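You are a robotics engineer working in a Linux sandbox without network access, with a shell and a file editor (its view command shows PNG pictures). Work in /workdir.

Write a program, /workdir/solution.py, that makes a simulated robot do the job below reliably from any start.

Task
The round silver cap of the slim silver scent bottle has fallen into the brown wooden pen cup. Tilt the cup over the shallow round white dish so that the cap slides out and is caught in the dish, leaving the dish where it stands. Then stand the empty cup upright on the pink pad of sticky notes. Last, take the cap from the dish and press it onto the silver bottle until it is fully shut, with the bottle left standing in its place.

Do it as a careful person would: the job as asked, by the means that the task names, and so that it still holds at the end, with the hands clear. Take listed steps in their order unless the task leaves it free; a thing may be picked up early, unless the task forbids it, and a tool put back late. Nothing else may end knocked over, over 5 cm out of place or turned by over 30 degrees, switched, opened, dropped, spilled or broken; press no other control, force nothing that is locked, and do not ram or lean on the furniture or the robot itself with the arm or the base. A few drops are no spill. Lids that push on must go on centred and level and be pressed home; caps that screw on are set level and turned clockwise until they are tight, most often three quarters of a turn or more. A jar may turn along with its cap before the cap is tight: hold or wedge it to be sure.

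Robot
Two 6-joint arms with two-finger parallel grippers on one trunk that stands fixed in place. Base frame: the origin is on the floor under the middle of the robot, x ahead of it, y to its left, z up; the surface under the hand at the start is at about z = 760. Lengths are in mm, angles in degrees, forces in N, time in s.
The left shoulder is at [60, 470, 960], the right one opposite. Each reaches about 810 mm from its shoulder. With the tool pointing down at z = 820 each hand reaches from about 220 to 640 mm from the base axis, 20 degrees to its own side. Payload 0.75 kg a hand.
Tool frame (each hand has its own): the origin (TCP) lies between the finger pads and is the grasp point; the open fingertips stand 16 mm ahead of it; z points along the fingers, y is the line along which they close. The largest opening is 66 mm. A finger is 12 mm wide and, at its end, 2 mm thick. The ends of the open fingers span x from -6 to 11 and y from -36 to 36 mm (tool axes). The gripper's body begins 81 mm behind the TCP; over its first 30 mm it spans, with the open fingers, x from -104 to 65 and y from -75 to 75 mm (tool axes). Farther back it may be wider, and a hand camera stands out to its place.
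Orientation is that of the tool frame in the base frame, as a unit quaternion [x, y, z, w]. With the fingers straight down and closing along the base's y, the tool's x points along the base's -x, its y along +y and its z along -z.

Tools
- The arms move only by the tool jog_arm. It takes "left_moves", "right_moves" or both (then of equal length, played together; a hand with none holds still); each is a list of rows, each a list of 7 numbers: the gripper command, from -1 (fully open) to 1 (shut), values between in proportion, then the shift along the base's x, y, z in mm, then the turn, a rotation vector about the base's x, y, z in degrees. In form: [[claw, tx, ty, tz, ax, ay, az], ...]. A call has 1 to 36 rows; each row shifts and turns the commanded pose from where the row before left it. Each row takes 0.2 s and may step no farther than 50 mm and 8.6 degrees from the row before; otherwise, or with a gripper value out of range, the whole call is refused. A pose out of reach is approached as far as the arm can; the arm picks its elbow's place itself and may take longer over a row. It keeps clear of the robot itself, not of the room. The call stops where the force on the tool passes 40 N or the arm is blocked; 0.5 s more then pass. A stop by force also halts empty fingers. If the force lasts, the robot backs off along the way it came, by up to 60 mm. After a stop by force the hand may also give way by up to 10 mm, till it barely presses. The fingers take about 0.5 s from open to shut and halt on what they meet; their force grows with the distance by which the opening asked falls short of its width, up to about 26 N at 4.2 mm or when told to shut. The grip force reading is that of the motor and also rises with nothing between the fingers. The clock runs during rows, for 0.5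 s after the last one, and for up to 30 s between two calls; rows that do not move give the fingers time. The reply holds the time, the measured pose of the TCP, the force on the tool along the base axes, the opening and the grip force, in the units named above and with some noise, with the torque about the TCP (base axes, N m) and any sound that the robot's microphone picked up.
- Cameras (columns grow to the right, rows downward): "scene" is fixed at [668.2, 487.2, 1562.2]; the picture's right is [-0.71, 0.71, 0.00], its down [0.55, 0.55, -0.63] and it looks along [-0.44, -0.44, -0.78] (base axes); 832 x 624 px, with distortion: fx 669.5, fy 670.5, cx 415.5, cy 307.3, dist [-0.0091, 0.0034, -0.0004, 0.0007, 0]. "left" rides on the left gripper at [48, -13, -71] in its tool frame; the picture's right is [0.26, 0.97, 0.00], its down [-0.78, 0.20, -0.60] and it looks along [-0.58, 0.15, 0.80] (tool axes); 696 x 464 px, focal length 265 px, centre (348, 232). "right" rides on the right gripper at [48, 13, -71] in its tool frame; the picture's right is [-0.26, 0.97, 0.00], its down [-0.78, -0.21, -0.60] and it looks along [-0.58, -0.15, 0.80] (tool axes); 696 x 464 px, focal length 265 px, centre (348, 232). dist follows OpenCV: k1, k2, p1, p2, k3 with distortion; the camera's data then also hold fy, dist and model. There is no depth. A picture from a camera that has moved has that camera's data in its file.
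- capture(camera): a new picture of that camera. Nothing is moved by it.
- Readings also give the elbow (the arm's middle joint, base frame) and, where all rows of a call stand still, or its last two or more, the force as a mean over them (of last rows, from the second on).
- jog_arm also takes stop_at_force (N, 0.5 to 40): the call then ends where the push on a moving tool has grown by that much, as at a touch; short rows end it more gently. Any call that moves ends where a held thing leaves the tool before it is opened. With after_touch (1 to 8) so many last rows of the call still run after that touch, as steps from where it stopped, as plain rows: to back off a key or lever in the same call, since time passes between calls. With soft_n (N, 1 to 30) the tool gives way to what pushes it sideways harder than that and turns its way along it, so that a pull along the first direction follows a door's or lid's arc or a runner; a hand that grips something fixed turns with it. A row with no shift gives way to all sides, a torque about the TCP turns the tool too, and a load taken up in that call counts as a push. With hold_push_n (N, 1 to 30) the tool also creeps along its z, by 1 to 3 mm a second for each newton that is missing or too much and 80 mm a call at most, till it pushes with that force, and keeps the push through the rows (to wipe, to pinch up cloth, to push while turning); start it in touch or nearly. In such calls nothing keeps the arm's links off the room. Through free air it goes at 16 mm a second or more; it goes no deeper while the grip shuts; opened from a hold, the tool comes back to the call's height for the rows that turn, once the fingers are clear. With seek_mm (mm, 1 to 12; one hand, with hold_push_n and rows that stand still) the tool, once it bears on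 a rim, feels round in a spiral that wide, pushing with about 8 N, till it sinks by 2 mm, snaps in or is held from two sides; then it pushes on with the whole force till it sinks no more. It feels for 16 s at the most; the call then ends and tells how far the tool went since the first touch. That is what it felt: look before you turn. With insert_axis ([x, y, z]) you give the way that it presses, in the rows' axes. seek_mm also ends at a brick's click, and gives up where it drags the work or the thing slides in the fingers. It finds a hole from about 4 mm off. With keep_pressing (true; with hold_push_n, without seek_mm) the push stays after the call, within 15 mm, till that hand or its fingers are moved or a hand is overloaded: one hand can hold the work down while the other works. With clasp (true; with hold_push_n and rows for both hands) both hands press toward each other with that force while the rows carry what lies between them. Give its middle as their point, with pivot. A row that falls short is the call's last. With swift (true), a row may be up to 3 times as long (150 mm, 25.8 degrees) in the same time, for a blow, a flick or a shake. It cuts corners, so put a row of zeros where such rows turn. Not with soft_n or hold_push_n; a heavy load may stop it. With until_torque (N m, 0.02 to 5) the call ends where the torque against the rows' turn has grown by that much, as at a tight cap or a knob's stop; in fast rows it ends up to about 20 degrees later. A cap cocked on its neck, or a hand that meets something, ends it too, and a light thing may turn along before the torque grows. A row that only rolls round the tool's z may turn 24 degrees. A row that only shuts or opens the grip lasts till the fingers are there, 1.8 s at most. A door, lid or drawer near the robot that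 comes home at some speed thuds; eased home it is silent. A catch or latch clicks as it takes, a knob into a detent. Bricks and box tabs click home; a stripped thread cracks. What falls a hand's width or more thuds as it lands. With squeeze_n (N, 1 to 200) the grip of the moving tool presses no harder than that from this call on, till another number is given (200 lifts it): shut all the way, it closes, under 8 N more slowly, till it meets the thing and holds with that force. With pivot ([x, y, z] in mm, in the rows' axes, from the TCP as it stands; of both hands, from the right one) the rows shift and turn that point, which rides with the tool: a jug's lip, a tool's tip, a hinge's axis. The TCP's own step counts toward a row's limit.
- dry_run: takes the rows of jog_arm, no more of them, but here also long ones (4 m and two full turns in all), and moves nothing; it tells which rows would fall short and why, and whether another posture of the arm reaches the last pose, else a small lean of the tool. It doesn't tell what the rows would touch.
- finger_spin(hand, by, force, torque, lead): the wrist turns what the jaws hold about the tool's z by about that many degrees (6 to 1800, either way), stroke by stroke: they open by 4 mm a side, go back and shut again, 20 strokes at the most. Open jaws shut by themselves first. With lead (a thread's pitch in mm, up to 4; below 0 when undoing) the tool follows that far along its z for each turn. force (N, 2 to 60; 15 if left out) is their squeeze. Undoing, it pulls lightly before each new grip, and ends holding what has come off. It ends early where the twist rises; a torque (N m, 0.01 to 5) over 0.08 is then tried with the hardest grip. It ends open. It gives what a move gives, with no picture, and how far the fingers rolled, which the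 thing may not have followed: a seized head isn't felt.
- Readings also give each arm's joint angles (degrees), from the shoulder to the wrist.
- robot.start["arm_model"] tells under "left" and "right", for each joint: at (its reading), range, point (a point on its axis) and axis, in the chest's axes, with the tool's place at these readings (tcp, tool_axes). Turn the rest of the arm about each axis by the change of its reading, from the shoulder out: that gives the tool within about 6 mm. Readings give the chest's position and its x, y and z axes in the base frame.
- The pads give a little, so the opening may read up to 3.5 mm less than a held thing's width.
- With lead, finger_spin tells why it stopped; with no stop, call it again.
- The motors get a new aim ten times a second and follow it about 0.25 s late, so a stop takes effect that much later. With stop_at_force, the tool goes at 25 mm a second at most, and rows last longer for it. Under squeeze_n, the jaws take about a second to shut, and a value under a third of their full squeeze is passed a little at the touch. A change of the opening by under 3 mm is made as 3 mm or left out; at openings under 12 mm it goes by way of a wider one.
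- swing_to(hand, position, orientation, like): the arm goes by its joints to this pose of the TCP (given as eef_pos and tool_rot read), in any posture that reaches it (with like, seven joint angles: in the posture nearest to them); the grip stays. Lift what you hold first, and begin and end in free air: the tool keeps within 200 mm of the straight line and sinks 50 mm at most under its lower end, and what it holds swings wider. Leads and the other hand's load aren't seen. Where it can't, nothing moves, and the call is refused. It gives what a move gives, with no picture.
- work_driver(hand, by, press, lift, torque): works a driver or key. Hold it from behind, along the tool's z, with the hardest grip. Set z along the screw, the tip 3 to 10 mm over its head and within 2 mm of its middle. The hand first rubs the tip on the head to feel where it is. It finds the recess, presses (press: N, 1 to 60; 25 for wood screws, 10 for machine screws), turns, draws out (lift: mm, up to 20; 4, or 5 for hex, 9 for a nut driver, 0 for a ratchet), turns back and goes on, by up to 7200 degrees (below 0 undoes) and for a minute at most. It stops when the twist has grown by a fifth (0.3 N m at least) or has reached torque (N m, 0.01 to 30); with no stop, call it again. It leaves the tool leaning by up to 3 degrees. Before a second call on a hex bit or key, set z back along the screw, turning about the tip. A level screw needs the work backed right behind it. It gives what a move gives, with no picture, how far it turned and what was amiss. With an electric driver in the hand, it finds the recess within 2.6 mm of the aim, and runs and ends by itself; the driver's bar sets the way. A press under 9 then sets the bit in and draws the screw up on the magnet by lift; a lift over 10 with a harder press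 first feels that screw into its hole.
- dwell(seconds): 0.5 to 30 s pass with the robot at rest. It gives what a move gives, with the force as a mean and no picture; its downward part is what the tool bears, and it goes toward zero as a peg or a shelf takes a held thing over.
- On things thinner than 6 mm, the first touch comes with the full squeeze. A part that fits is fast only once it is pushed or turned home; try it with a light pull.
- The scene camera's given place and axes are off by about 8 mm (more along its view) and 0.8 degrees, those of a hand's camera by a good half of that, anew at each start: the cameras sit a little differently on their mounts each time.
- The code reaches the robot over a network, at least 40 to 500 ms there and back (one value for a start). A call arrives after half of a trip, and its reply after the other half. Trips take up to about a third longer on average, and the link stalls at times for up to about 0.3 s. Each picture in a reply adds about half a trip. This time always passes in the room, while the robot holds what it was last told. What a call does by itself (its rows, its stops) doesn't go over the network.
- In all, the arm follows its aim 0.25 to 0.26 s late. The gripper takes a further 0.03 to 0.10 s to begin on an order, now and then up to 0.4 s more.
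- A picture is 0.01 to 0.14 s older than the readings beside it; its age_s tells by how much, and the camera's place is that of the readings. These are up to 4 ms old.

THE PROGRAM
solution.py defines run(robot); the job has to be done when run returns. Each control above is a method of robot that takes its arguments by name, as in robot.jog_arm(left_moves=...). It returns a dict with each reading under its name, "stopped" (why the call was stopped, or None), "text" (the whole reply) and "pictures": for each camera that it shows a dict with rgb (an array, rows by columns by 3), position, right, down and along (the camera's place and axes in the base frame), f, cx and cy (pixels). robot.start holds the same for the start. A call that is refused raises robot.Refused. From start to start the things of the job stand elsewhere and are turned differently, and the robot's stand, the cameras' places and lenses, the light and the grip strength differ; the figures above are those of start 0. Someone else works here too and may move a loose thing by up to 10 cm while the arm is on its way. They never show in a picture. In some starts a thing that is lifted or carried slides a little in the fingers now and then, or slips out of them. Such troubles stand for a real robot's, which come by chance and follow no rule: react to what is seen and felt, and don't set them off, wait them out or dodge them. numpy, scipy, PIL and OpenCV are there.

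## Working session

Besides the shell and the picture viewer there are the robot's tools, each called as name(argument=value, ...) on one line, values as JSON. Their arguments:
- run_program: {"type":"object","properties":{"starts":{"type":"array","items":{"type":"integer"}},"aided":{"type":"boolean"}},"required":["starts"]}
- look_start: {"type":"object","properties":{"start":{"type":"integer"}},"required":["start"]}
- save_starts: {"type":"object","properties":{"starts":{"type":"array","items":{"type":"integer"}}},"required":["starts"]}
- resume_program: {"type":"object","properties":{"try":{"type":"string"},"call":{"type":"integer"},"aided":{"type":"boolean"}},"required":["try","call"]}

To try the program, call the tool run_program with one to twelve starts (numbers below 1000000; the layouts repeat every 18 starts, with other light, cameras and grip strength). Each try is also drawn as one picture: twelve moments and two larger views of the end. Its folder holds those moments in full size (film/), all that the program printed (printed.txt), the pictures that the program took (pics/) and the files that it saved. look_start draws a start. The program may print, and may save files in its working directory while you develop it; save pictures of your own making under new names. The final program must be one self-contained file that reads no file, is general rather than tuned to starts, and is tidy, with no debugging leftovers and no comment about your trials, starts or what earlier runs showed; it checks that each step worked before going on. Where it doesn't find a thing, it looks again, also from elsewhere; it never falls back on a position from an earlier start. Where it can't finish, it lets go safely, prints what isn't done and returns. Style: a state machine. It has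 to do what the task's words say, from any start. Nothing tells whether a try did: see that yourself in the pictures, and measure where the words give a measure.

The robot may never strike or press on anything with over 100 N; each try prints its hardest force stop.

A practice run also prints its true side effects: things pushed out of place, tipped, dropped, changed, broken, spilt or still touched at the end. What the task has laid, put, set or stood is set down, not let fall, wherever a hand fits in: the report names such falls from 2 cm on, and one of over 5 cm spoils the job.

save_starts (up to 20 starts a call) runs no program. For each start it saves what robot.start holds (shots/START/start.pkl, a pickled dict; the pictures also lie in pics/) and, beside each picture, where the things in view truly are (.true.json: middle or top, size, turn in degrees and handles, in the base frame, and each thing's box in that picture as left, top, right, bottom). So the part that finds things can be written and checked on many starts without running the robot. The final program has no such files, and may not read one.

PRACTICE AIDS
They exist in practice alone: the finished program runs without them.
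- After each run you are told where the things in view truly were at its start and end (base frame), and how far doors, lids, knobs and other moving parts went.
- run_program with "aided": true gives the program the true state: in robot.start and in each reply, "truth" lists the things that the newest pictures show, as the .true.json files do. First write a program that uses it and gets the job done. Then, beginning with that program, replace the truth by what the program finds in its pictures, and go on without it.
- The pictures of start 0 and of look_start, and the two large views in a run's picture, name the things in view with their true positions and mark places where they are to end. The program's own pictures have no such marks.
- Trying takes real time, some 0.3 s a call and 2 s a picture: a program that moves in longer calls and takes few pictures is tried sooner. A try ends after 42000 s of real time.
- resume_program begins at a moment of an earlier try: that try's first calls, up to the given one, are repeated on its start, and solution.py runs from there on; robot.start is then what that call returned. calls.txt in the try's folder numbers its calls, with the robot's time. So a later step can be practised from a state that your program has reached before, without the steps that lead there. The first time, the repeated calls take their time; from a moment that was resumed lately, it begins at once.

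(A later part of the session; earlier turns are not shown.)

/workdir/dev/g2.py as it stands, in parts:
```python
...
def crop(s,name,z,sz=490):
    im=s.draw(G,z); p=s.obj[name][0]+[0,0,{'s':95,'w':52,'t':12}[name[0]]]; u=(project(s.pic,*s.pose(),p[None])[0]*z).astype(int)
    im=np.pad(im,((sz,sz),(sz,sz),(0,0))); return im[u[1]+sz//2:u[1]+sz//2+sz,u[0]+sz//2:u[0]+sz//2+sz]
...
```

```bash
cd /workdir; cat src/f_plans.py
```

```text
# ---------------------------------------------------------------- plans

POURING_TILTS = (50, 70, 90, 100, 110, 120, 130, 138, 146, 153)
CAP_HOLDS = {0: 4, 12: 1, 25: 0, 37: 1, 47: 3, 55: 6}
TURNING_HOLDS = list(itertools.product((0, 25, -25, 40, 52, -45, -60), (0, 180)))
CAP_RESTS = [aim(heading, 0)[:, 2] for heading in range(0, 360, 15)] + [UP]
STANDING_LEANS, LYING_LEAN = (0, 5, 10, 15, 20), 84
HOOKING_LEAN, SLANT = 17.0, 0.4
BERTH = 10.0


class Move:
    """A straight approach that an arm can make: its postures, its first and last pose, and its merit."""

    def __init__(self, arm, path, spare, berth):
        self.arm, self.path, self.spare, self.berth = arm, path, spare, berth
        self.start, self.end = arm.forward(path[0]), arm.forward(path[-1])
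        leeway = min(arm.leeway(posture) for posture in path)
        wrist = min(abs(posture[4]) for posture in path)
        stretch = max(0.0, *(66 - posture[2] for posture in path))
        twist = abs(path[-1][3]) + abs(path[-1][5])
        close_by = np.abs(path[0] - arm.joints).max() < 25
        self.merit = (min(spare, 8) + 0.6 * min(berth, 30) - 18 + 5 * close_by
                      + 0.3 * min(leeway, 30) + 0.5 * min(wrist, 25) - 0.3 * stretch - 0.01 * twist)

    def lead_into(self, following):
        """Bends the wrist to the side that leaves the shorter way to the following move, if it can."""
        start = self.arm.posture(self.start, following.path[0], 6)
        path = self.arm.trace([self.arm.forward(posture) for posture in self.path[1:]], start, 6)
        if path:
            self.path = [start, *path]


def feasible(arm, room, frames, opening, load=None, touching=(), least=0.0):
    """The better way for an arm to run through the poses with room to spare, or None.
    Things that topple get a wider berth."""
    if not arm.postures(frames[-1], 8):
        return None
    moves, margins = [], None
    for start in arm.postures(frames[0], 6):
        path = arm.trace(frames[1:], start, 6)
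        if path is not None and min(abs(posture[4]) for posture in [start, *path]) > arm.STRAIGHT_WRIST + 2:
            margins = margins or room.margins(arm, [start, *path], opening, load, touching)
            berth = min(margins.get(shape, 30) if shape not in touching else 30 for shape in (CUP, BOTTLE, CAPPED))
            if min(margins.values()) < least or berth < BERTH:
                return None
            moves.append(Move(arm, [start, *path], min(margins.values()), berth))
    return best_of(moves)


def best_of(plans):
    return max((plan for plan in plans if plan), key=lambda plan: plan.merit, default=None)


def cup_approach(grasp, axis=UP):
    inward = unit(np.cross(grasp[:3, 1], axis))
    return [shifted(grasp, axis * rise - inward * back) for back, rise in ((92, 20), (55, 7), (25, 2), (0, 0))]


def cup_grasps(arm, room, cup):
    """Grasps from the side, as high up as the cup is slim enough, with the fingers on two of its corners."""
    for side, skew, (pitch, height) in itertools.product(range(6), (0, -5, 5), ((35, 40), (31, 41), (41, 38))):
        axes = aim(60 * side + skew, pitch)
        grasp = cup @ pose(UP * height - axes @ [3, 0, 4], axes)
        if grasp[2, 2] > -0.5:
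            continue
        move = feasible(arm, room, cup_approach(grasp, cup[:3, 2]), 66, touching=[CUP])
        if move and arm.trace([shifted(grasp, UP * 20)], move.path[-1], 6):
            move.merit -= 0.5 * abs(skew) + 0.2 * abs(pitch - 35)
            yield move


def leaning(load, support, heading, lean):
    """The tool's axes, of the given heading, at which the load leans away from the hand over a support."""
    axes = align(load.frame[:3, 2], support[:3, 2])
    axes = turn(support[:3, 2] * wrap(heading - heading_of(axes[:, 1]) + 90)) @ axes
    return turn(about_z(heading)[:, 1] * lean) @ axes


def stood(load, foot, heading, lean):
    """The tool's pose at which the held cup stands on a foot."""
    axes = leaning(load, foot, heading, lean)
    return pose(foot[:3, 3] + UP * 0.3 * lean - axes @ load.frame[:3, 3], axes)


def pad_top(pad):
    return shifted(pad, pad[:3, 2] * PAD.height)


def cup_stand(arm, room, load, foot, leans=STANDING_LEANS):
    """How to set the held cup down and draw the hand away, beginning where the camera sees the place past the cup.
    If the cup has turned so far that the hand would meet the table, it is set down with a lean and rights itself."""
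    for lean in leans:
        moves = []
        for heading in arm.radial(foot[:3, 3]) + np.arange(-75, 76, 15):
            down = stood(load, foot, heading, lean)
            for cost, start in ((0, (-40, 80, 35)), (0, (-40, -80, 35)), (8, (-55, 0, 32))):
                frames = [shifted(down, about_z(heading) @ shift) for shift in (start, UP * 22, UP * (1 + lean / 20))]
                move = feasible(arm, room, frames, 56, load, touching=[PAD], least=-1.0)
                away = move and arm.trace(cup_approach(down, (down @ load.frame)[:3, 2])[::-1], move.path[-1], 6)
                if away and room.clearance(arm, away) > -2 and min(abs(step[4]) for step in away) > arm.STRAIGHT_WRIST:
                    move.foot, move.heading, move.lean, move.merit = foot, heading, lean, move.merit - cost
                    moves.append(move)
        if moves:
            return best_of(moves)
    return None


def free_spots(room, near):
    """Places on the table where the cup can stand well clear of the other things, the nearest first."""
    spots = [np.r_[near[:2], TABLE], *block((340, 500), (-200, 280), (TABLE, TABLE), 40)]
    free = [spot for spot in spots
            if all(shape.distance(carry(into, spot + UP * 5)) > 55 for shape, into in room.things.items())]
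    return [pose(spot) for spot in sorted(free, key=lambda spot: size(spot - near))]


def tipped(load, heading, pitch, side, tilt):
    """The tool's axes at which the held cup leans by tilt, rolled over to the given side.
    As long as its mouth is up, the cup is kept from leaning its weight back towards the palm."""
    axis = load.frame[:3, 2]
    balanced = math.degrees(math.asin(-axis[2] * math.cos(math.radians(tilt))))
    lowest = min(max(pitch, balanced), 178 - tilt - math.degrees(math.asin(-axis[2])))
    down = math.radians(lowest)
    cosine = (math.cos(math.radians(tilt)) + axis[2] * math.sin(down)) / (math.hypot(*axis[:2]) * math.cos(down))
    return aim(heading, lowest, side * math.degrees(math.acos(np.clip(cosine, -1, 1))) - heading_of(-axis))


def cup_pour(arm, room, load, dish):
    """A roll of the cup through POURING_TILTS, with its lip low over the dish and aimed at its middle."""
    mouth = carry(load.frame, UP * CUP.height)
    moves = []
    radial = arm.radial(dish[:3, 3])
    for heading, pitch, side in itertools.product(radial + np.arange(-60, 61, 15), (0, 11, 22), (1, -1)):
        frames, heights = [], []
        for tilt in POURING_TILTS:
            axes = tipped(load, heading, pitch, side, tilt)
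            axis = axes @ load.frame[:3, 2]
            lip = axes @ mouth + unit(axis * axis[2] - UP) * 25
            height = np.interp(tilt, [50, 90, 110], [150, 65, 42])
            frame = pose(dish[:3, 3] - unit(axis * [1, 1, 0]) * 28 + UP * height - lip, axes)
            points = carry(frame, np.vstack([arm.body, load.points]))
            for _ in range(3):
                rise = max(0.0, 12 - min(room.gaps(points, [BOTTLE]).values()))
                frame, points, height = shifted(frame, UP * rise), points + UP * rise, height + rise
            frames.append(frame)
            heights.append(height)
        move = feasible(arm, room, frames, 56, load, least=-1.0)
        if move:
            move.merit -= 0.3 * heights[-5] + heights[-2]
            moves.append(move)
    return best_of(moves)


def overlook(arm, room, place, earlier=(), rolls=(0, -130, 130)):
    """A pose from which the hand's camera looks steeply down on a place, past the fingers,
    and if possible not along one of the earlier lines of sight."""
    moves = []
    for swing, pitch, roll, distance in itertools.product((0, -25, 25), (85, 72, 58, 45), rolls, (70, 110)):
        axes = aim(arm.radial(place) + swing, pitch, roll)
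        move = feasible(arm, room, [pose(place + UP * 20 - axes @ [-15, 0, distance], axes)], 66, least=15)
        if move and move.berth > 25:
            move.sight = axes @ [-63, -13 * arm.sign, 71 + distance]
            move.merit -= (0.4 * abs(angle_between(move.sight, -UP) - 32) + 0.2 * distance + 0.03 * abs(roll)
                           + sum(max(0.0, 30 - angle_between(move.sight, sight)) for sight in earlier))
            moves.append(move)
    return best_of(moves)


def lookout(arm, room, place):
    """A pose, higher than any of the things, from which the hand's camera sees the table round a place."""
    radial = arm.radial(place)
    frames = (pose(place + about_z(radial) @ [-back, 0, 200], aim(radial, 80)) for back in (170, 220, 270))
    return next(filter(None, (feasible(arm, room, [frame], 66, least=5) for frame in frames)), None)


def cap_hold(heading, pitch, roll, depth=8.0):
    """The tool's pose in the frame of the cap that it holds."""
    axes = aim(heading, pitch, roll)
    return pose(UP * 24 - axes @ [3, 0, depth], axes)


def cap_approach(grasp):
    return [shifted(grasp, -grasp[:3, 2] * back) for back in (60, 35, 18, 8, 0)]


def cap_grasps(arm, room, cap, pitch, roll, least=-0.5):
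    """Grasps from which the upright cap would be held at this pitch and roll of the tool."""
    for heading in range(0, 360, 10):
        if (cap @ cap_hold(heading, pitch, roll))[2, 2] > -0.55:
            continue
        for opening, depth, cost in ((42, 8, 0), (35, 8, 2), (35, 11, 5)):
            grasp = cap @ cap_hold(heading, pitch, roll, depth)
            move = feasible(arm, room, cap_approach(grasp), opening, least=least)
            if move:
                move.opening = opening
                move.merit -= cost + 12 * abs(grasp[2, 1])
                yield move
                break


def on_bottle(load, bottle, heading, height, lean=0.0):
    """The tool's pose, of the given heading, at which the held cap's foot is at a height over the bottle's neck
    and the cap leans away from the hand. A leaning cap comes down aslant, so that its rim hooks over the neck."""
    axes = leaning(load, bottle, heading, lean)
    ahead, left, _ = about_z(heading).T
    foot = carry(bottle, UP * (NECK + height)) + (ahead + 0.25 * left) * SLANT * height * lean / HOOKING_LEAN
    return pose(foot - axes @ load.frame[:3, 3], axes)


def cap_descent(arm, load, bottle, heading):
    """Poses from beside the bottle, where the camera sees it past the cap, to over its nozzle."""
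    over = on_bottle(load, bottle, heading, 24, HOOKING_LEAN)
    beside = pose(carry(bottle, UP * 110) - over[:3, :3] @ [15, 42 * arm.sign, 85], over[:3, :3])
    nearer = shifted(over, (beside - over)[:3, 3] * [0.45, 0.45, 0])
    return [beside, nearer, over]


def cap_hooking(load, bottle, heading):
    """Poses from the leaning cap over the neck to the level cap on it."""
    return [on_bottle(load, bottle, heading, -8, lean) for lean in (HOOKING_LEAN, 8, 0)]


def cap_fitting(arm, room, load, bottle):
    """How to hook the held cap over the bottle's neck, level it and draw the hand away."""
    if load.frame[0, 2] > -0.35 or load.frame[2, 2] > 0.25:
        return None
    moves = []
    for heading in arm.radial(bottle[:3, 3]) + np.arange(0, 360, 12):
        frames = cap_descent(arm, load, bottle, heading) + cap_hooking(load, bottle, heading)
        move = feasible(arm, room, frames, 40, touching=[BOTTLE], least=3)
        away = move and arm.trace(cap_approach(move.end)[::-1], move.path[-1], 4)
        if away and room.clearance(arm, away, touching=[BOTTLE]) > 0:
            move.heading = heading
            moves.append(move)
    return best_of(moves)


def cap_holds(arm, room, bottle):
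    """The pitches at which an arm could hold the cap and put it on the bottle, with their merits."""
    fittings = {pitch: cap_fitting(arm, room, Load(CAP, inverse(cap_hold(0, pitch, 0))), bottle) for pitch in CAP_HOLDS}
    return {pitch: fitting.merit - CAP_HOLDS[pitch] for pitch, fitting in fittings.items() if fitting}


def cap_plan(arm, room, cap, holds):
    """The best grasp of the cap in one of the holds."""
    plans = []
    for pitch, merit in holds.items():
        grasp = best_of(cap_grasps(arm, room, cap, pitch, 0))
        if grasp:
            grasp.merit += merit
            plans.append(grasp)
    return best_of(plans)


def in_dish(axes, dish):
    return resting(pose(dish[:3, 3] - axes @ CAP.middle, axes), dish)


def laid(load, dish, axes, axis):
    """The tool's pose, turned as little from axes as need be, at which the held cap
    points along an axis and touches the middle of the dish."""
    axes = align(axes @ load.frame[:3, 2], axis) @ axes
    return in_dish(axes @ load.frame[:3, :3], dish) @ inverse(load.frame)


def handiness(arms, room, dish, bottle):
    """For each of CAP_RESTS, how well a cap that rests so in the middle of the dish
    can be got to the bottle, if need be by way of other rests. A rest near a handy one is a step on the way."""
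    caps = [in_dish(align(UP, axis), dish) for axis in CAP_RESTS]
    holds = {arm: cap_holds(arm, room, bottle) for arm in arms}
    plans = [best_of(cap_plan(arm, room, cap, holds[arm]) for arm in arms) for cap in caps]
    merits = np.array([plan.merit if plan else -150.0 for plan in plans])
    links = [np.array([any(cap_grasps(arm, room, cap, *hold, 0.5)) for cap in caps])
             for arm in arms for hold in TURNING_HOLDS]
    for link in links * 3:
        merits[link] = np.maximum(merits[link], merits.max(where=link, initial=-150) - 50)
    apart = np.array([[angle_between(one, other) for one in CAP_RESTS[:-1]] for other in CAP_RESTS[:-1]])
    lying = np.maximum(merits[:-1], (merits[:-1] - 70 - 0.5 * apart).max(1))
    return np.r_[(np.roll(lying, 1) + 2 * lying + np.roll(lying, -1)) / 4, merits[-1] - 8]


def laying_ways(load, rest):
    """The tool's axes from which the held cap comes to rest along a given axis, each with its cost."""
    if rest[2] > 0.5:
        yield from ((about_z(heading) @ align(load.frame[:3, 2], UP), 0) for heading in range(0, 360, 15))
        return
    for dip, roll in itertools.product((0, 15, 30, -15, -30), (0, 20, -20)):
        axis = aim(heading_of(rest), dip)[:, 2]
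        axes = align(load.frame[:3, 2], axis)
        steepest = align(np.cross(axis, axes[:, 2]), np.cross(axis, -UP)) @ axes
        yield turn(axis * roll) @ steepest, 0.3 * abs(dip) + 0.25 * abs(roll)


def cap_laying(arm, room, load, dish, handy):
    """How to put the held cap down in the dish so that it rests as handily as it can."""
    best = None
    for rest in np.argsort(-handy):
        for axes, cost in laying_ways(load, CAP_RESTS[rest]):
            if best and best.merit > handy[rest] - cost + 25:
                continue
            down = in_dish(axes @ load.frame[:3, :3], dish) @ inverse(load.frame)
            move = feasible(arm, room, [shifted(down, UP * rise) for rise in (45, 20, 1)], 36, least=-0.5)
            if move and arm.trace(cap_approach(down)[::-1], move.path[-1], 4):
                move.rest, move.axis = rest, axes @ load.frame[:3, 2]
                move.merit += handy[rest] - cost
                best = best_of([best, move])
    return best


def cap_turning(arm, room, cap, dish, handy):
    """The best grasp of a cap that lies awkwardly, from which it can be put down better."""
    plans = []
    for hold in TURNING_HOLDS:
        grasps = (best_of(cap_grasps(arm, room, cap, *hold, least)) for least in (-0.5, -3, -6))
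        grasp = next(filter(None, grasps), None)
        laying = grasp and cap_laying(arm, room, Load(CAP, inverse(grasp.end) @ cap), dish, handy)
        if laying:
            grasp.merit += laying.merit + 8 * min(0.0, grasp.spare)
            plans.append(grasp)
    return best_of(plans)


def watch_post(arm, room, bottle, across):
    """A pose from which the free hand's camera sees the bottle, looking across the given heading."""
    moves = []
    for swing, pitch, distance in itertools.product(range(-45, 46, 15), (40, 48, 56), (165, 195, 235)):
        axes = aim(arm.radial(bottle[:3, 3]) + swing, pitch)
        sight = axes @ unit(np.array([-0.5, -0.15 * arm.sign, 0.85]))
        frame = pose(carry(bottle, UP * NECK) - sight * distance - axes @ [48, 13 * arm.sign, -71], axes)
        apart = abs(wrap(heading_of(sight) - across))
        move = 50 < apart < 135 and feasible(arm, room, [frame], 66, least=5)
        if move:
            move.merit -= 0.2 * distance + 0.2 * abs(apart - 95) + 0.5 * pitch
            moves.append(move)
    return best_of(moves)


def over_cap(bottle, axes, height):
    """The tool's pose at which the shut fingertips are at a height over the middle of the cap on the bottle."""
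    return pose(carry(bottle, UP * (CAPPED.height + height)) - axes @ [4.5, 0, 16], axes)


def cap_press(arm, room, bottle):
    """How to come down on the cap with the shut fingertips, as steeply as the arm can."""
    moves = []
    for pitch in (86, 78, 70, 62, 54):
        axes = aim(arm.radial(bottle[:3, 3]), pitch)
        frames = [over_cap(bottle, axes, height) for height in (40, 20, 0, -30)]
        move = feasible(arm, room, frames, 0, touching=[CAPPED], least=3)
        if move:
            move.merit += 0.3 * pitch
            moves.append(move)
    return best_of(moves)
```

```bash
cd /workdir; cat src/g_find.py src/h_table.py src/i_gauge.py
```

```text
# ---------------------------------------------------------------- finding things

GOOD_FIT = {CUP: 0.6, DISH: 0.62, PAD: 0.5, BOTTLE: 0.5, CAP: 0.5, CAPPED: 0.42}
NAMES = {CUP: "cup", DISH: "dish", PAD: "pad", BOTTLE: "bottle", CAP: "cap", CAPPED: "bottle"}
CAP_GLITTER = 0.66


class Sighting:
    """A pose fitted to a picture, how well it fits, and how much of the outline was in sight."""

    def __init__(self, view, shape, frame):
        self.frame = frame
        self.fit, self.share = view.agreement(shape, frame)
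        self.merit = self.fit * math.sqrt(self.share)


def standing(frame):
    """The same place and turn, upright on the table."""
    axes = align(frame[:3, 2], UP) @ frame[:3, :3]
    return pose((*frame[:2, 3], TABLE), axes)


def settled(cup):
    """How the cup comes to rest on the table: on its foot, or on its side."""
    if cup[2, 2] > 0.5:
        return standing(cup)
    return pose((*cup[:2, 3], TABLE + 24), aim(heading_of(cup[:3, 2]), LYING_LEAN - 90, 30))


def colour_fits(view, shape, frame):
    """Whether the thing has its own colour, judged against the table round about."""
    inner = view.region(carry(frame, shape.middle + (shape.hull - shape.middle) * 0.75)) * view.free
    if not inner.any():
        return False
    red, green, blue = (np.median(view.image[inner > 0], 0) + 2) / view.white
    if shape is CUP:
        return red > 1.3 * green and green < 0.55
    if shape is PAD:
        return red > 1.14 * green and blue > 1.05 * green and green > 0.2
    return 0.88 < red / green < 1.2 and 0.88 < blue / green < 1.05 and green > (0.55 if shape is DISH else 0.3)


def turns_of(shape, step=15):
    return [about_z(angle) for angle in range(0, 360 // shape.sides, step)] if isinstance(shape, Prism) else [np.eye(3)]


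def search(view, shape, near=None, middle_height=None, turns=None):
    """Sightings of a thing anywhere on the near part of the table, or round a place; best first."""
    level = TABLE + (middle_height or shape.middle[2])
    spacing = 56 if view.fixed else 36
    rows, columns = view.free.shape
    seeds = []
    for pixel in itertools.product(range(spacing // 2, columns, spacing), range(spacing // 2, rows, spacing)):
        place = view.at_height(np.array(pixel), level)
        margin = spacing * min(size(place - view.eye), 1200 if view.fixed else 400) / view.focal[0]
        if on_work_area(place, margin) and (near is None or size(place[:2] - near[:2]) < 140 + margin):
            seeds += [pose(place - axes @ shape.middle, axes) for axes in turns or turns_of(shape)]
    found = []
    for seed in sweep(view, shape, seeds, spacing // 2 + 3, 200, 1.0):
        middle = carry(seed, shape.middle)
        seed = shifted(seed, view.at_height(view.pixels(middle), level) - middle)
        known = any(size(seed[:2, 3] - sighting.frame[:2, 3]) < 12 for sighting in found)
        if not known and on_work_area(seed[:3, 3]) and colour_fits(view, shape, seed):
            prior = Prior(seed, [12, 12, 3], 0.7) if view.fixed and not turns else Prior(seed, [15, 15, 8], 2.5)
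            found.append(Sighting(view, shape, refine([view], shape, seed, prior, (4, 3, 2, 1.5))))
            if len(found) == 12:
                break
    return sorted(found, key=lambda sighting: -sighting.merit)


def on_work_area(place, margin=0.0):
    return 215 - margin < place[0] < 740 + margin and -400 - margin < place[1] < 700 + margin


def seeds_near(view, shape, prior, place, lean=0.0):
    """The expected pose, and the likeliest others within twice place mm of it, some of them leaning."""
    middle = prior.centre(shape, prior.frame)
    distance = size(middle - view.eye)
    reach = int(np.clip(2 * place * view.focal[0] / distance, 6, 90))
    depths = np.linspace(-1.5 * place, 1.5 * place, 1 + 2 * int(1.5 * place / (0.03 * distance) + 0.5))
    seeds = [shifted(prior.frame, unit(middle - view.eye) * (depth - depths.mean())) for depth in depths]
    if shape is CUP:
        seeds += [seed @ pose(axes=about_z(angle)) for seed in seeds for angle in (-15, 15)]
    elif lean and shape in (BOTTLE, CAPPED):
        seeds += [turned(seed, turn(about_z(way)[:, 0] * lean), prior.centre(shape, seed))
                  for seed in seeds for way in range(0, 360, 60)]
    return [prior.frame, *sweep(view, shape, seeds, reach, 4)]


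def track(view, shape, guess, place, tilt, pivot=None, kind=Sighting):
    """The best sighting near a guess that may be off by about place mm and tilt degrees."""
    if place > 8:
        priors = [Prior(shifted(guess, shift), 6, tilt, pivot) for shift in block((-75, 75), (-75, 75), (-15, 15), 15)
                  if size(shift * [1, 1, 1.3]) <= 2.2 * place]
        found = [kind(view, shape, refine([view], shape, seed, Prior(seed, 6, tilt, pivot)))
                 for prior in priors for seed in seeds_near(view, shape, prior, 6, 2 * tilt)]
        best = max(found, key=lambda each: each.merit - 0.002 * size((each.frame - guess)[:3, 3] * [1, 1, 2]))
        return max(best, track(view, shape, best.frame, 4, 2, pivot, kind), key=lambda each: each.merit)
    prior = Prior(guess, place, tilt, pivot)
    found = [kind(view, shape, refine([view], shape, seed, prior)) for seed in seeds_near(view, shape, prior, place)]
    return max(found, key=lambda each: each.merit - 0.01 * size(prior.misfit(shape, each.frame)) ** 2)


def could_be_held(shape, frame):
    """Whether a pose in the tool's frame lies between the fingertips, and clear of the palm and the camera."""
    points = carry(inverse(frame), [(3, 0, 8), (0, 0, -72), (48, 0, -71)])
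    pinch, palm, camera = shape.distance(points)
    highest = 80 if frame[2, 2] < 0 else 57
    return pinch < 4 and points[0, 2] < highest and min(palm, camera) > 0 and abs(carry(frame, UP * 25)[1]) < 7


def cup_cover(view, frame):
    """The brown that the cup's silhouette takes in, less what is not brown; near 1 at best."""
    return float((view.wood * view.region(carry(frame, CUP.hull), 4)).sum())


class HeldSighting(Sighting):
    """A sighting between the fingers. The cup's colour counts as well as its edges;
    for the cap, the length of the edges that are in sight counts."""

    def __init__(self, view, shape, frame):
        super().__init__(view, shape, frame)
        if shape is CUP:
            cover = cup_cover(view, frame)
            self.merit, self.sure = self.fit * self.share ** 0.1 + 2 * cover, self.fit > 0.5 and self.fit + cover > 1.35
        else:
            in_sight = self.share * len(view.outline(shape, frame)[0])
            self.merit, self.sure = self.fit * math.sqrt(in_sight / 200), self.fit > 0.4


def best_hold(view, shape, tool, seeds):
    """The best sighting between the fingers that the seeds lead to, or None."""
    for _ in range(2):
        found = [HeldSighting(view, shape, refine([view], shape, seed, Prior(seed, 4, 4))) for seed in seeds]
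        found = [each for each in found if each.share > 0.15 and could_be_held(shape, inverse(tool) @ each.frame)]
        found.sort(key=lambda each: 0.02 * abs(carry(inverse(tool) @ each.frame, UP * 25)[1]) - each.merit)
        seeds = [each.frame for each in found[:4]]
    return found[0] if found else None


def slid_seeds(view, tool, shape, guesses):
    """The likeliest poses of a held thing that has slid and turned a little."""
    pinch = carry(tool, [3, 0, 6])
    seeds = [shifted(turned(guess, turn(tool[:3, 1] * angle), pinch), unit(pinch - view.eye) * depth)
             for guess in guesses for angle in range(-42, 43, 7) for depth in range(-12, 13, 4)]
    return [seed for seed in sweep(view, shape, seeds, 55, 200) if could_be_held(shape, inverse(tool) @ seed)][:30]


def swung_cup_seeds(view, tool):
    """The likeliest of all the poses that the cup can have between the fingers."""
    holds = [inverse(pose(np.array([offset, 0, height]) - aim(0, pitch) @ [3, 0, 6], aim(0, pitch)))
             for pitch in range(-60, 150, 5) for height in range(8, 80, 6) for offset in range(-20, 21, 5)]
    seeds = sorted((tool @ hold for hold in holds if could_be_held(CUP, hold)), key=lambda seed: -cup_cover(view, seed))
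    return [refine([view], CUP, seed, Prior(seed, 4, 4), (24, 16, 12, 8)) for seed in seeds[:30]]


def follow_load(arm, view):
    """Measures anew how the held thing sits in the fingers, between which it may have slid and turned."""
    shape, tool, guess = arm.load.shape, arm.tool, arm.held
    if arm.opening < shape.radius:
        raise Setback(f"the {NAMES[shape]} has slipped out of the fingers")
    seen, others = HeldSighting(view, shape, track(view, shape, guess, 2, 3).frame), []
    if seen.fit < arm.load.fit - 0.06:
        guesses = [guess]
        if shape is CAP and seen.fit < GOOD_FIT[CAP]:
            guesses.append(turned(guess, turn(tool[:3, 1] * 180), carry(guess, CAP.middle)))
        others.append(best_hold(view, shape, tool, slid_seeds(view, tool, shape, guesses)))
    if shape is CUP:
        whole = view.with_nothing_hidden()
        others.append(best_hold(whole, CUP, tool, swung_cup_seeds(whole, tool)))
    other = best_of(others)
    if other and other.merit > seen.merit + 0.03:
        seen = other
    note("load", seen, difference(arm.load.frame, inverse(tool) @ seen.frame), arm.opening)
    if seen.sure and could_be_held(shape, inverse(tool) @ seen.frame):
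        arm.load = Load(shape, inverse(tool) @ seen.frame, seen.fit)
    elif shape is CUP:
        raise Setback("the cup is not made out in the fingers")


def resting(frame, dish):
    """The cap raised or lowered until it touches the dish, or the table that the dish stands on."""
    points = carry(inverse(dish) @ frame, CAP.hull)
    radii = np.hypot(points[:, 0], points[:, 1])
    return shifted(frame, UP * (np.where(radii < DISH.radius, DISH.surface(radii), 0) - points[:, 2]).max())


def at_rest(frame, dish):
    """The nearest pose in which the cap stays put: on its side with both ends borne,
    or on one end, leaning inwards if it stands on the dish's slope."""
    middle, axis = carry(frame, CAP.middle), frame[:3, 2]
    inward = (dish[:3, 3] - middle) * [1, 1, 0]
    if abs(axis[2]) > 0.8:
        most = np.interp(size(inward), [8, 18, DISH.radius, DISH.radius + 1], [0, 0.4, 0.4, 0])
        rest = axis[2] * (UP + unit(inward) * np.clip(axis @ unit(inward) / axis[2], 0, most))
    else:
        level = unit(axis * [1, 1, 0])
        radii = np.array([size(level * end - inward) for end in (-17, 17)])
        foot, top = np.where(radii < DISH.radius, DISH.surface(radii + 2), 0)
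        rest = level * 34 + UP * (top - foot)
    return resting(turned(frame, align(axis, rest), middle), dish)


def reversed_cap(frame):
    return turned(frame, turn(frame[:3, 0] * 180), carry(frame, CAP.middle))


def glitter_spot(view, dish, near, within):
    """The place round near where most of a cap-sized patch glitters, and that share of the patch."""
    level = dish[2, 3] + 21
    steps = np.arange(-within, within + 1, 2.0)
    places = np.array([(near[0] + x, near[1] + y, level) for x in steps for y in steps if math.hypot(x, y) <= within])
    places = places[view.depths(places) > 40]
    places = places[view.shows(view.pixels(places))]
    if not len(places):
        return near, 0.0
    scale = view.focal[0] / view.depths(places).mean()
    columns, rows = view.pixels(places).round().astype(int).T
    core, wide = (cv2.GaussianBlur(view.glitter * view.free, (0, 0), width * scale)[rows, columns] for width in (5, 10))
    best = np.argmax(core + wide)
    return places[best], float(core[best])


def cap_cover(view, frame):
    """The glitter that the cap's silhouette takes in, less the smooth ground; near 1 at best.
    Its flat foot does not glitter, and is not expected to."""
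    rings = carry(frame, CAP.hull).reshape(len(CAP.profile), -1, 3)
    inside = np.max([view.region(np.vstack(pair)) for pair in zip(rings, rings[1:])], 0) * view.free > 0
    gains = 2 * view.glitter[inside] - 1
    if carry(inverse(frame), view.eye)[2] < 0:
        gains = np.where(view.region(rings[0])[inside], np.maximum(gains, 0.4), gains)
    return float(gains.sum() * (view.depths(rings[3]).mean() / view.focal[0]) ** 2 / 760)


class GlitteringSighting(Sighting):
    """A sighting of the cap against smooth ground, where the glitter counts as well as the edges."""

    def __init__(self, view, shape, frame):
        super().__init__(view, shape, frame)
        self.merit += cap_cover(view, frame)


def search_cap(view, dish, spot):
    """The best sighting of the cap at a spot, among the ways in which it can rest there."""
    reach = int(9 * view.focal[0] / view.depths(spot))

    def lowered(frame, depth=0.0):
        middle, rest = carry(frame, CAP.middle), at_rest(frame, dish)
        place = view.at_height(view.pixels(middle), carry(rest, CAP.middle)[2] + depth)
        return pose(place - rest[:3, :3] @ CAP.middle, rest[:3, :3])

    def fitted(seed):
        seen = GlitteringSighting(view, CAP, refine([view], CAP, seed, Prior(seed, [6, 6, 3], 7)))
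        unrest = angle_between(seen.frame[:3, 2], at_rest(seen.frame, dish)[:3, 2])
        seen.merit -= 0.015 * max(0.0, unrest - 10) + 0.07 * (abs(seen.frame[2, 2]) > 0.8)
        return seen

    lies = [aim(heading, 0) for heading in range(0, 360, 10)]
    lies += [aim(heading_of(dish[:3, 3] - spot), pitch) for pitch in (-90, -73, 90, 107)]
    seeds = [lowered(pose(spot - axes @ CAP.middle, axes), depth) for axes in lies for depth in (-4, 0, 4)]
    seeds = sorted(sweep(view, CAP, seeds, reach, 200, 1.2),
                   key=lambda seed: -view.agreement(CAP, seed)[0] - cap_cover(view, seed))[:20]
    seeds += [lowered(reversed_cap(seed)) for seed in seeds[:8]]
    found = sorted(map(fitted, seeds), key=lambda each: -each.merit)
    return best_of(found + [fitted(lowered(each.frame, depth)) for each in found[:3] for depth in (-5, 0, 5)])


# ---------------------------------------------------------------- what stands where

class Layout:
    """The places of the things that are not in a hand. The scene camera sees them all with much
    the same error, which is learnt whenever a hand camera measures one of them from close by."""
    CUP_LYING = [aim(heading, LYING_LEAN - 90, roll) for heading in range(0, 360, 15) for roll in (0, 30)]

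    def __init__(self, rig):
        self.rig = rig
        self.places, self.doubted = {}, set()
        self.error, self.farthest = np.zeros(3), 400.0

    def __getitem__(self, shape):
        if shape not in self.places:
            raise Setback(f"the {NAMES[shape]} has not been found")
        return self.places[shape]

    def room(self, balls=(), without=None):
        self.farthest = max([self.farthest, *(frame[0, 3] for frame in self.places.values())])
        return Room({shape: frame for shape, frame in self.places.items() if shape is not without},
                    self.farthest + 90, balls)

    def room_for(self, arm):
        other = self.rig.other(arm)
        return self.room(other.balls(other.joints))

    def correct(self, shift):
        self.error += shift
        self.places = {each: shifted(place, shift) for each, place in self.places.items()}

    def measured(self, shape, frame):
        """Takes in a close measurement of a thing that has not moved."""
        self.correct((frame[:3, 3] - self.places[shape][:3, 3]) * [1, 1, 0])

    def miss(self, shape):
        """Notes that a thing was not seen in its place, and gives the setback to raise."""
        self.doubted.add(shape)
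        return Setback(f"the {NAMES[shape]} is not where it was")

    def scene(self):
        """A picture of the scene camera with the arms, and what they hold, masked out."""
        view = View(self.rig.picture("scene"))
        view.camera = shifted(view.camera, self.error)
        for arm in self.rig.arms:
            for part in arm.parts():
                view.hide(part, 8)
        return view

    def find(self, view, shape, near=None):
        """Looks for a thing and notes its place. Gives whether it was found.
        A poorer fit will do if it is about where the thing was before."""
        sightings = search(view, shape, near)
        note("find", NAMES[shape], *sightings[:2])
        again = sightings and near is not None and size(sightings[0].frame[:2, 3] - near[:2]) < 50
        if sightings and sightings[0].merit > GOOD_FIT[shape] - 0.12 * again:
            self.places[shape] = standing(sightings[0].frame)
            return True
        if shape is CUP:
            sightings = search(view, CUP, near, 29.0, self.CUP_LYING)
            if sightings and sightings[0].merit > GOOD_FIT[CUP] - 0.1:
                self.places[CUP] = sightings[0].frame
                return True
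        return False

    def recheck(self, view):
        """Follows things that were moved, and gives them."""
        moved = []
        for shape, before in list(self.places.items()):
            if view.agreement(shape, before)[1] < 0.5:
                continue
            seen = track(view, shape, before, 5, 0.7)
            if seen.fit > GOOD_FIT[shape] - 0.1 and size(seen.frame[:2, 3] - before[:2, 3]) < 14:
                continue
            if self.find(view, shape, before[:3, 3]) and size(self.places[shape][:2, 3] - before[:2, 3]) > 10:
                moved.append(shape)
        note("moved", [NAMES[shape] for shape in moved])
        return moved

    def strays(self, view, before):
        """Places that glitter now and did not before, away from the known things; likeliest first."""
        for shape, frame in self.places.items():
            view.hide(carry(frame, shape.hull), 3)
        gain = cv2.GaussianBlur((view.glitter - before.glitter) * view.free * before.free, (0, 0), 5)
        places = []
        while len(places) < 3:
            _, height, _, spot = cv2.minMaxLoc(gain)
            if height < 0.35:
                break
            cv2.circle(gain, spot, 30, 0.0, -1)
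            place = view.at_height(np.array(spot), TABLE + 13)
            if on_work_area(place):
                places.append(place)
                note("stray", place, height)
        return places


# ---------------------------------------------------------------- the cap over the bottle

class Gauge:
    """Keeps track of the bottle as the hand that holds the cap has to aim at it. That hand's camera
    measures well across its line of sight; the other hand's camera, once posted, supplies the depth."""
    LEAST_FIT = 0.42

    def __init__(self, holder, bottle, heading):
        self.holder, self.bottle, self.heading = holder, bottle, heading
        self.watcher = self.watched = None

    @property
    def foot(self):
        """Where the cap's foot is from the top of the bottle's neck."""
        return self.holder.held[:3, 3] - carry(self.bottle, UP * NECK)

    def target(self, height, lean=HOOKING_LEAN):
        return on_bottle(self.holder.load, self.bottle, self.heading, height, lean)

    def within_reach(self):
        arm = self.holder
        return bool(arm.trace([self.target(28), *cap_hooking(arm.load, self.bottle, self.heading)], arm.joints, -4))

    def post(self, watcher):
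        seen = track(watcher.look(), BOTTLE, standing(self.bottle), 19, 3.5)
        note("post", seen)
        if seen.fit > self.LEAST_FIT:
            self.watcher, self.watched = watcher, seen.frame

    def measure(self, doubt):
        """Measures the cap and the bottle in one picture, so that the camera's error drops out.
        Gives whether the bottle was seen."""
        view = self.holder.look()
        follow_load(self.holder, view)
        view.hide(carry(self.holder.held, CAP.hull), 2)
        seen = track(view, BOTTLE, self.bottle, doubt, 1 + doubt / 12, pivot=UP * NECK)
        if seen.fit < 0.6 and doubt < 12:
            wider = track(view, BOTTLE, self.bottle, 12, 2, pivot=UP * NECK)
            seen = wider if wider.merit > seen.merit + 0.08 else seen
        if seen.fit < self.LEAST_FIT + 0.1 * (doubt > 20) or seen.share < (0.35 if doubt > 12 else 0.15):
            note("bottle", seen)
            return False
        self.bottle = seen.frame
        note("bottle", seen, self.foot)
        if self.watcher:
            self.cross_check(unit((self.bottle[:3, 3] - view.eye) * [1, 1, 0]))
        return True

    def across(self):
        """The motion that takes what the holder sees to what the watcher sees."""
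        rotation = align(self.bottle[:3, 2], self.watched[:3, 2])
        return pose(carry(self.watched, UP * NECK), rotation) @ pose(-carry(self.bottle, UP * NECK))

    def cross_check(self, depth):
        view = self.watcher.look()
        fingers = [carry(self.across() @ self.holder.tool, wedge) for wedge in Fingers(self.holder.opening).wedges]
        view.hide(min(fingers, key=lambda wedge: view.depths(wedge[0])), 2)
        cap = track(view, CAP, self.across() @ self.holder.held, 2.5, 2, pivot=np.zeros(3))
        view.hide(carry(cap.frame, CAP.hull), 2)
        bottle = track(view, BOTTLE, self.watched, 2, 1, pivot=UP * NECK)
        if cap.fit > 0.3 and bottle.fit > self.LEAST_FIT:
            self.watched = bottle.frame
            sideways = unit(np.cross(bottle.frame[:3, 3] - view.eye, UP))
            error = ((self.across() @ self.holder.held) - cap.frame)[:3, 3] @ sideways / (depth @ sideways)
            self.bottle = shifted(self.bottle, depth * np.clip(error, -4, 4))
            note("cross", cap, bottle, error, self.foot)
```

```bash
cd /workdir; cat dev/h.py dev/experiments.py dev/sm.py dev/ed.py; ls runs | tail -30; ls runs/049_start301; df -h . | tail -1
```

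```text
"""Harness: runs the Job with logging; truth is only printed, never used."""
import sys; sys.path.insert(0,'/workdir/dev')
from lib import *
import traceback
N=dict(cup='wooden pen cup',dish='trinket dish',pad='sticky notes',bottle='silver scent bottle',cap='silver bottle cap')
SHOW=dict(down='cup pad cap',cup='cup',load='*',pad='pad cup',stood='cup pad',moved='cup dish pad bottle cap',cap='cap',dish='dish',tilt='cup cap dish',glitter='cap dish',bottle='rel',cross='rel',hooked='rel',level='rel',capped='rel',push='rel',lift='rel')
def fmt(w):
    if isinstance(w,S.Sighting): return f'<{w.fit:.2f}/{w.share:.2f} {w.frame[:3,3].round(1)} h{heading_of(w.frame[:3,2]):.0f} t{angle_between(w.frame[:3,2],UP):.0f}>'
    if isinstance(w,S.Move): return f"{w.arm.name} {w.path[-1].round()} spare {w.spare:.0f} pitch {90-angle_between(w.end[:3,2],-UP):.0f} "+' '.join(f'{k}={getattr(w,k):.0f}' for k in('heading','lean','rest','opening') if hasattr(w,k))
    if isinstance(w,tuple): return ' '.join(map(fmt,w))
    if isinstance(w,(float,np.floating)): return f'{w:.2f}'
    if isinstance(w,np.ndarray): return str(w.round(1))
    return str(w)
def start(robot,Job=None,first=None,peek=False):
    so=sys.stdout; dbg=open('dbg.txt','w',buffering=1); spy=Spy(robot); job=(Job or S.Job)(spy); trail=[]; aided='truth' in robot.start; k=[0]
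    def tell(keys):
        T=spy.truth; out=[]
        for key in keys.split():
            if key=='*': key=S.NAMES[job.arm.load.shape]
            if key=='rel' and N['cap'] in T and N['bottle'] in T: c,b=T[N['cap']],T[N['bottle']]; out.append(f"{np.array(c['centre'])-b['centre']+[0,0,40]} t{c['tilt']} b{b['tilt']}")
            elif N.get(key) in T: out.append(f"{key} {T[N[key]]['centre']} t{T[N[key]].get('tilt')}")
        return ' '.join(out)
    def note(what,*w):
        if what=='state': spy.tag=w[0]; print('--',w[0],spy.calls,job.rig.readings['time'],file=dbg); return
        if what=='trail': trail.append('%.1f,%.1f,%.1f(%.0f)'%(*w[0],w[1],w[2])); return
        if what=='hooked': print('   ',*trail[-12:],file=dbg); trail.clear()
        if aided and peek:
            if what=='tilt' and w[0] in(90,130,153): job.rig.picture('scene')
            elif what=='tilt': return
            if what in('push','lift'):
                k[0]+=1
                if k[0]%4==0: job.arm.look()
        print(spy.calls,what,*map(fmt,w),'|',tell(SHOW.get(what,'')),file=dbg)
    class Tee:
        def write(s,t):
            dbg.write(t)
            if t.startswith(('Setback','Giving','Not')): so.write(t[:110]+' ')
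            if t.startswith('Done'): so.write('+')
        def flush(s): pass
    S.note=note; sys.stdout=Tee()
    if first: job.begin=types.MethodType(first,job)
    try: job.run()
    except Exception: traceback.print_exc(file=dbg); print(traceback.format_exc()[-300:],file=so)
    finally: sys.stdout=so
def run(robot):
    import experiments
    start(robot,experiments.BY_START.get(int(os.getcwd().split('start')[-1])) if 'start' in os.getcwd() else None)
"""Dev-only: provoke rare situations to test the recovery states."""
from lib import *
class Lay(S.Job):
    laid=False
    def reach_pad(self):
        if self.laid: return super().reach_pad()
        self.laid=True; keep=S.STANDING_LEANS; S.STANDING_LEANS=()
        try:
            s=self.put_cup_down()
            while s==self.put_cup_down: s=s()
            return s
        finally: S.STANDING_LEANS=keep
def dropper(state,shape):
    class Drop(S.Job):
        dropped=False
        def set_off(self,plan,*a):
            arm=plan and plan.arm
            if arm and not self.dropped and arm.load and arm.load.shape is shape and self.visits[state]:
                self.dropped=True
                path=route(arm,self.layout.room_for(arm),arm.joints,plan.path[0],56,arm.load,180)
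                arm.run(path[:max(2,len(path)//3)]); arm.grip(66); arm.grip(0); print('TEST DROP',arm.held[:3,3].round())
            return super().set_off(plan,*a)
    return Drop
BY_START={60:Lay,61:dropper('reach_dish',CUP),62:dropper('reach_bottle',CAP),63:dropper('reach_pad',CUP)}
class LeftOnly(S.Job):
    def __init__(self,robot):
        super().__init__(robot); keep=S.cap_holds
        S.cap_holds=lambda arm,room,bottle: keep(arm,room,bottle) if arm.name=='left' else {}
BY_START={304:LeftOnly}
"""Condensed view of dbg.txt: sm.py RUN_START ..."""
import re,sys,glob
for a in sys.argv[1:]:
    r,_,s=a.partition('_')
    for d in sorted(glob.glob(f'/workdir/runs/{int(r):03d}_start{s or "*"}')):
        out=[d.split('/')[-1]+':']; fits=[]
        def flush():
            if fits: out.append('('+' '.join(f'{k}{min(v for kk,v in fits if kk==k):.2f}' for k in dict.fromkeys(k for k,_ in fits))+')'); fits.clear()
        for ln in open(d+'/dbg.txt'):
            if m:=re.match(r'-- (\w+) (\d+)',ln):
                flush()
                if m[1] in('take_cap','lay_cap','hook_cap','press_cap','recover','search_table','put_cup_back','pour','take_cup','stand_cup','find_cap','post_watcher'): out.append(f'{m[1].upper()}@{m[2]}')
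            elif m:=re.match(r'\d+ plan (\w)\w+ \[(.*?)\] spare (\S+) pitch (\S+)',ln): flush(); out.append(f"[{m[1]} e{m[2].split()[2]} s{m[3]} p{m[4]}]")
            elif 'plan None' in ln: out.append('[NONE]')
            elif m:=re.match(r'\d+ hooked \[(.*?)\] .*\| (.*)',ln): flush(); out.append('hk'+m[1].split()[2]+' '+re.sub(r' +',' ',m[2]))
            elif m:=re.match(r"\d+ moved (\['.*?\])",ln): out.append('MOVED'+m[1])
            elif m:=re.match(r'\d+ glitter (\S+)',ln): out.append('g'+m[1])
            elif m:=re.match(r'\d+ find (\w+) <([\d.]+)',ln):
                if float(m[2])<.65: out.append(f'find-{m[1]}{m[2]}')
            elif m:=re.match(r'\d+ (load|cup|cap|pad|dish|bottle|capped|post|cross|stood) (?:[\d.]+ )?<([-\d.]+)',ln):
                fits.append((m[1],float(m[2])))
                if m[1]=='load' and (n:=re.search(r'> \[(.*?)\] \[(.*?)\]',ln)):
                    v=[abs(float(x)) for x in n[1].split()]; w=[abs(float(x)) for x in n[2].split()]
                    if max(v)>4 or max(w)>5: out.append(f'SLID{max(v):.0f}/{max(w):.0f}@{ln.split()[0]}')
            elif ln.startswith(('Setback','Giving','Not done','Traceback')): flush(); out.append('!!'+ln.strip()[:70])
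            elif m:=re.search(r'\[call (\d+) .*?(heard: \w+|stopped)',ln): out.append(f'<{m[2][-4:]}@{m[1]}>')
        flush(); print(*out); print()
def sub(path,a,b):
    path='/workdir/'+path; s=open(path).read(); assert s.count(a)==1,(path,s.count(a),a); open(path,'w').write(s.replace(a,b))
def between(path,a,b,new):
    path='/workdir/'+path; s=open(path).read(); assert s.count(a)==1,(path,s.count(a),a); i=s.index(a); j=s.index(b,i+len(a)) if b else len(s); open(path,'w').write(s[:i]+new+s[j:])
046_start206
046_start207
046_start208
047_start203
047_start209
047_start210
047_start211
047_start212
047_start213
047_start214
047_start215
047_start216
047_start217
048_start203
049_start300
049_start301
049_start302
049_start303
049_start304
049_start305
049_start306
049_start307
049_start308
049_start309
049_start310
049_start311
050_start301
050_start304
050_start310
051_start304
calls.txt
film.png
printed.txt
solution.py
/dev/vda        252G  4.3G   77G   6% /
```

View /workdir/runs/049_start301/film.png

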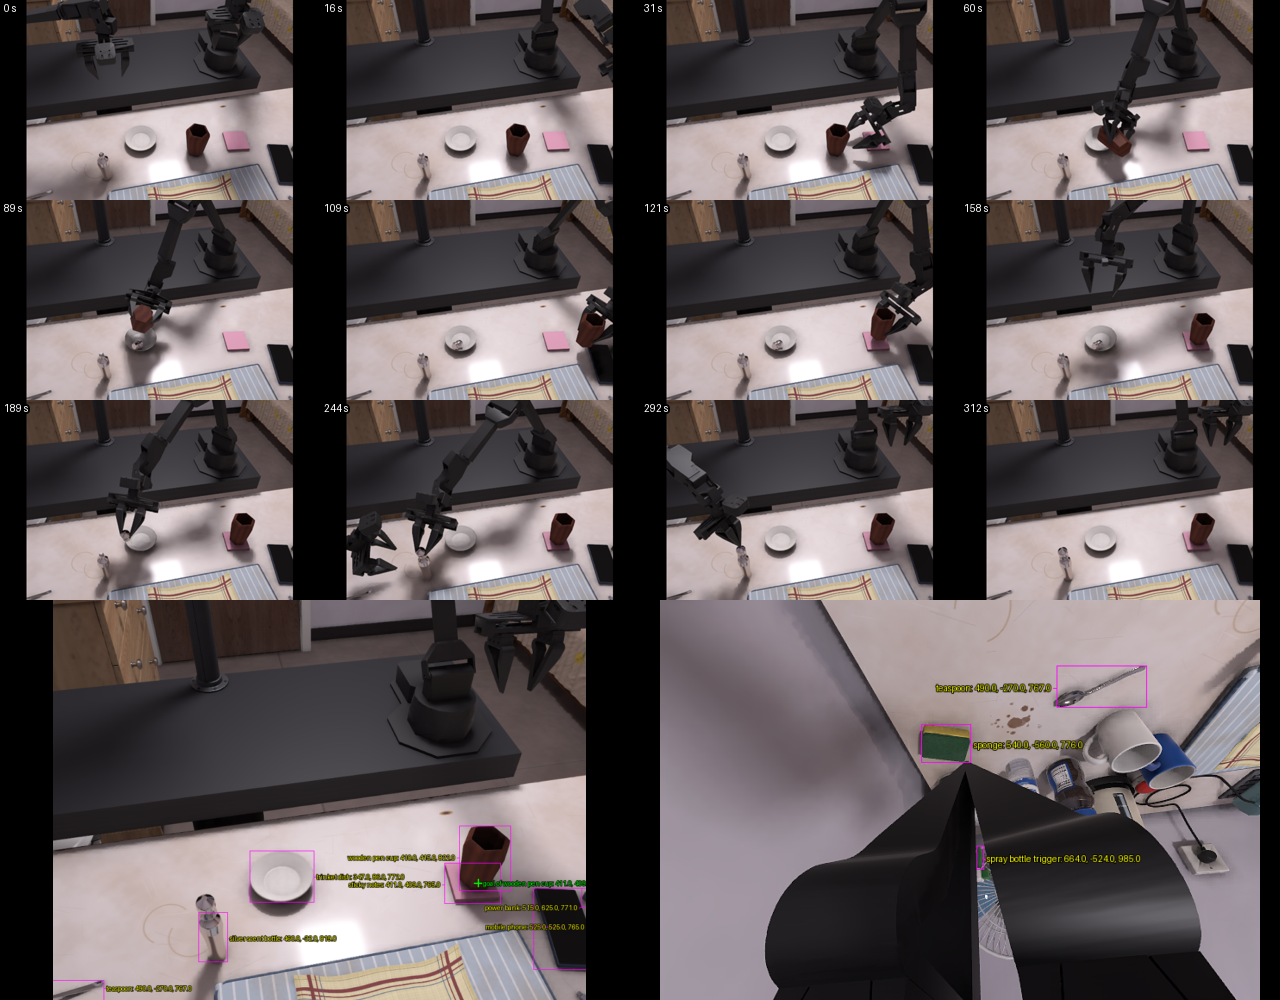

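```bash
cd /workdir; python3 -c "
from PIL import Image
ims=[Image.open(f'runs/049_start{s}/film.png').crop((40,600,600,1000)) for s in (306,307)]
o=Image.new('RGB',(1120,400)); [o.paste(i,(560*k,0)) for k,i in enumerate(ims)]; o.save('tmp/m.png')"; for s in 301 306 307; do grep -c snap runs/049_start$s/calls.txt runs/049_start$s/printed.txt; tail -n 5 runs/049_start$s/printed.txt; done; cat dev/lib.py; ls shots | tr '\n' ' '
```

```text
runs/049_start301/calls.txt:0
runs/049_start301/printed.txt:0
Done: tilting the cap out of the cup into the dish
Done: standing the cup on the pad
Done: pressing the cap home on the bottle
runs/049_start306/calls.txt:0
runs/049_start306/printed.txt:0
Done: tilting the cap out of the cup into the dish
Done: standing the cup on the pad
Done: pressing the cap home on the bottle
runs/049_start307/calls.txt:0
runs/049_start307/printed.txt:0
Done: tilting the cap out of the cup into the dish
Done: standing the cup on the pad
Done: pressing the cap home on the bottle
import sys,glob,pickle,json,types,time,os
import numpy as np, cv2
np.set_printoptions(suppress=True,linewidth=200,precision=2)
def source(): return ''.join(open(f).read() for f in sorted(glob.glob('/workdir/src/[a-z]_*.py')))
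S=types.ModuleType('S'); exec(compile(source(),'src','exec'),S.__dict__); S.note=lambda *a:None
globals().update({k:v for k,v in S.__dict__.items() if not k.startswith('__')})
def rundir(run):
    r,_,s=str(run).partition('_'); return glob.glob(f'/workdir/runs/{int(r):03d}_'+(f'start{s}' if s else '*'))[0]
from spy import Spy,read_log
def load(run):
    d=rundir(run)
    return read_log(d+'/log.pks') if os.path.exists(d+'/log.pks') else pickle.load(open(d+'/log.pkl','rb'))
def shot(s):
    d=pickle.load(open(f'/workdir/shots/{s}/start.pkl','rb'))
    return d,{t['name']:t for c in('left','right','scene') for t in json.load(open(f'/workdir/shots/{s}/pics/000_{c}.true.json'))['things']}
S_NAMES=S.NAMES if hasattr(S,'NAMES') else None
NAMES=dict(cup='wooden pen cup',dish='trinket dish',pad='sticky notes',bottle='silver scent bottle',cap='silver bottle cap')
def tpose(t): return pose([*t['centre'][:2],t['foot_top_z'][0]],about_z(t['yaw']))
def draw(view,items,at=None,z=3,w=400,h=400,text='',gamma=1):
    im=np.clip(255*(view.image[:,:,::-1]/255)**gamma,0,255).astype(np.uint8); im[view.free==0]//=2
    c=view.pixels(np.array(at,float)) if at is not None else np.array(im.shape[1::-1])/2
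    o=np.array([w/2,h/2])-c*z; im=cv2.warpAffine(im,np.c_[np.eye(2)*z,o],(w,h),flags=cv2.INTER_CUBIC)
    for k,(sh,f) in enumerate(items):
        _,u,_=view.outline(sh,f)
        for a in u[view.shows(u)]: cv2.circle(im,tuple(((a*z+o)*16).astype(int)),14,[(0,255,0),(0,0,255),(255,128,0),(0,255,255)][k%4],-1,cv2.LINE_AA,4)
    cv2.putText(im,text,(4,16),0,.5,(0,255,255),1,cv2.LINE_AA); return im
def sheet(ims,cols,path='/workdir/tmp/m.png'):
    ims=list(ims)
    while len(ims)%cols: ims.append(np.zeros_like(ims[0]))
    cv2.imwrite(path,np.vstack([np.hstack(ims[i:i+cols]) for i in range(0,len(ims),cols)]))
def tool_of(read,h): return pose(read[h+'_eef_pos'],Rotation.from_quat(read[h+'_tool_rot']).as_matrix())
def mount_of(start,h):
    v=View(start['pictures'][h]); T=tool_of(start,h); F=Fingers(start[h+'_gripper_width'])
    pr=Prior(T,5,.5); best=None
    for c in sweep(v,F,[shifted(T,d*unit(T[:3,3]-v.eye)) for d in(-10,-6,-3,0,3,6,10)],35,3):
        c=refine([v],F,c,pr); a=v.agreement(F,c)[0]
        if best is None or a>best[0]: best=(a,c)
    return T,best[1],best[0]
def hand_view(l,corr):
    h=l['cam']; T=tool_of(l['read'],h); v=View(l['pic']); v.camera=T@corr@inverse(T)@v.camera
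    for w in Fingers(l['read'][h+'_gripper_width']).wedges: v.hide(carry(T,w))
    return v
0 1 10 11 12 13 14 15 16 17 18 19 2 3 4 5 6 7 8 9 
```

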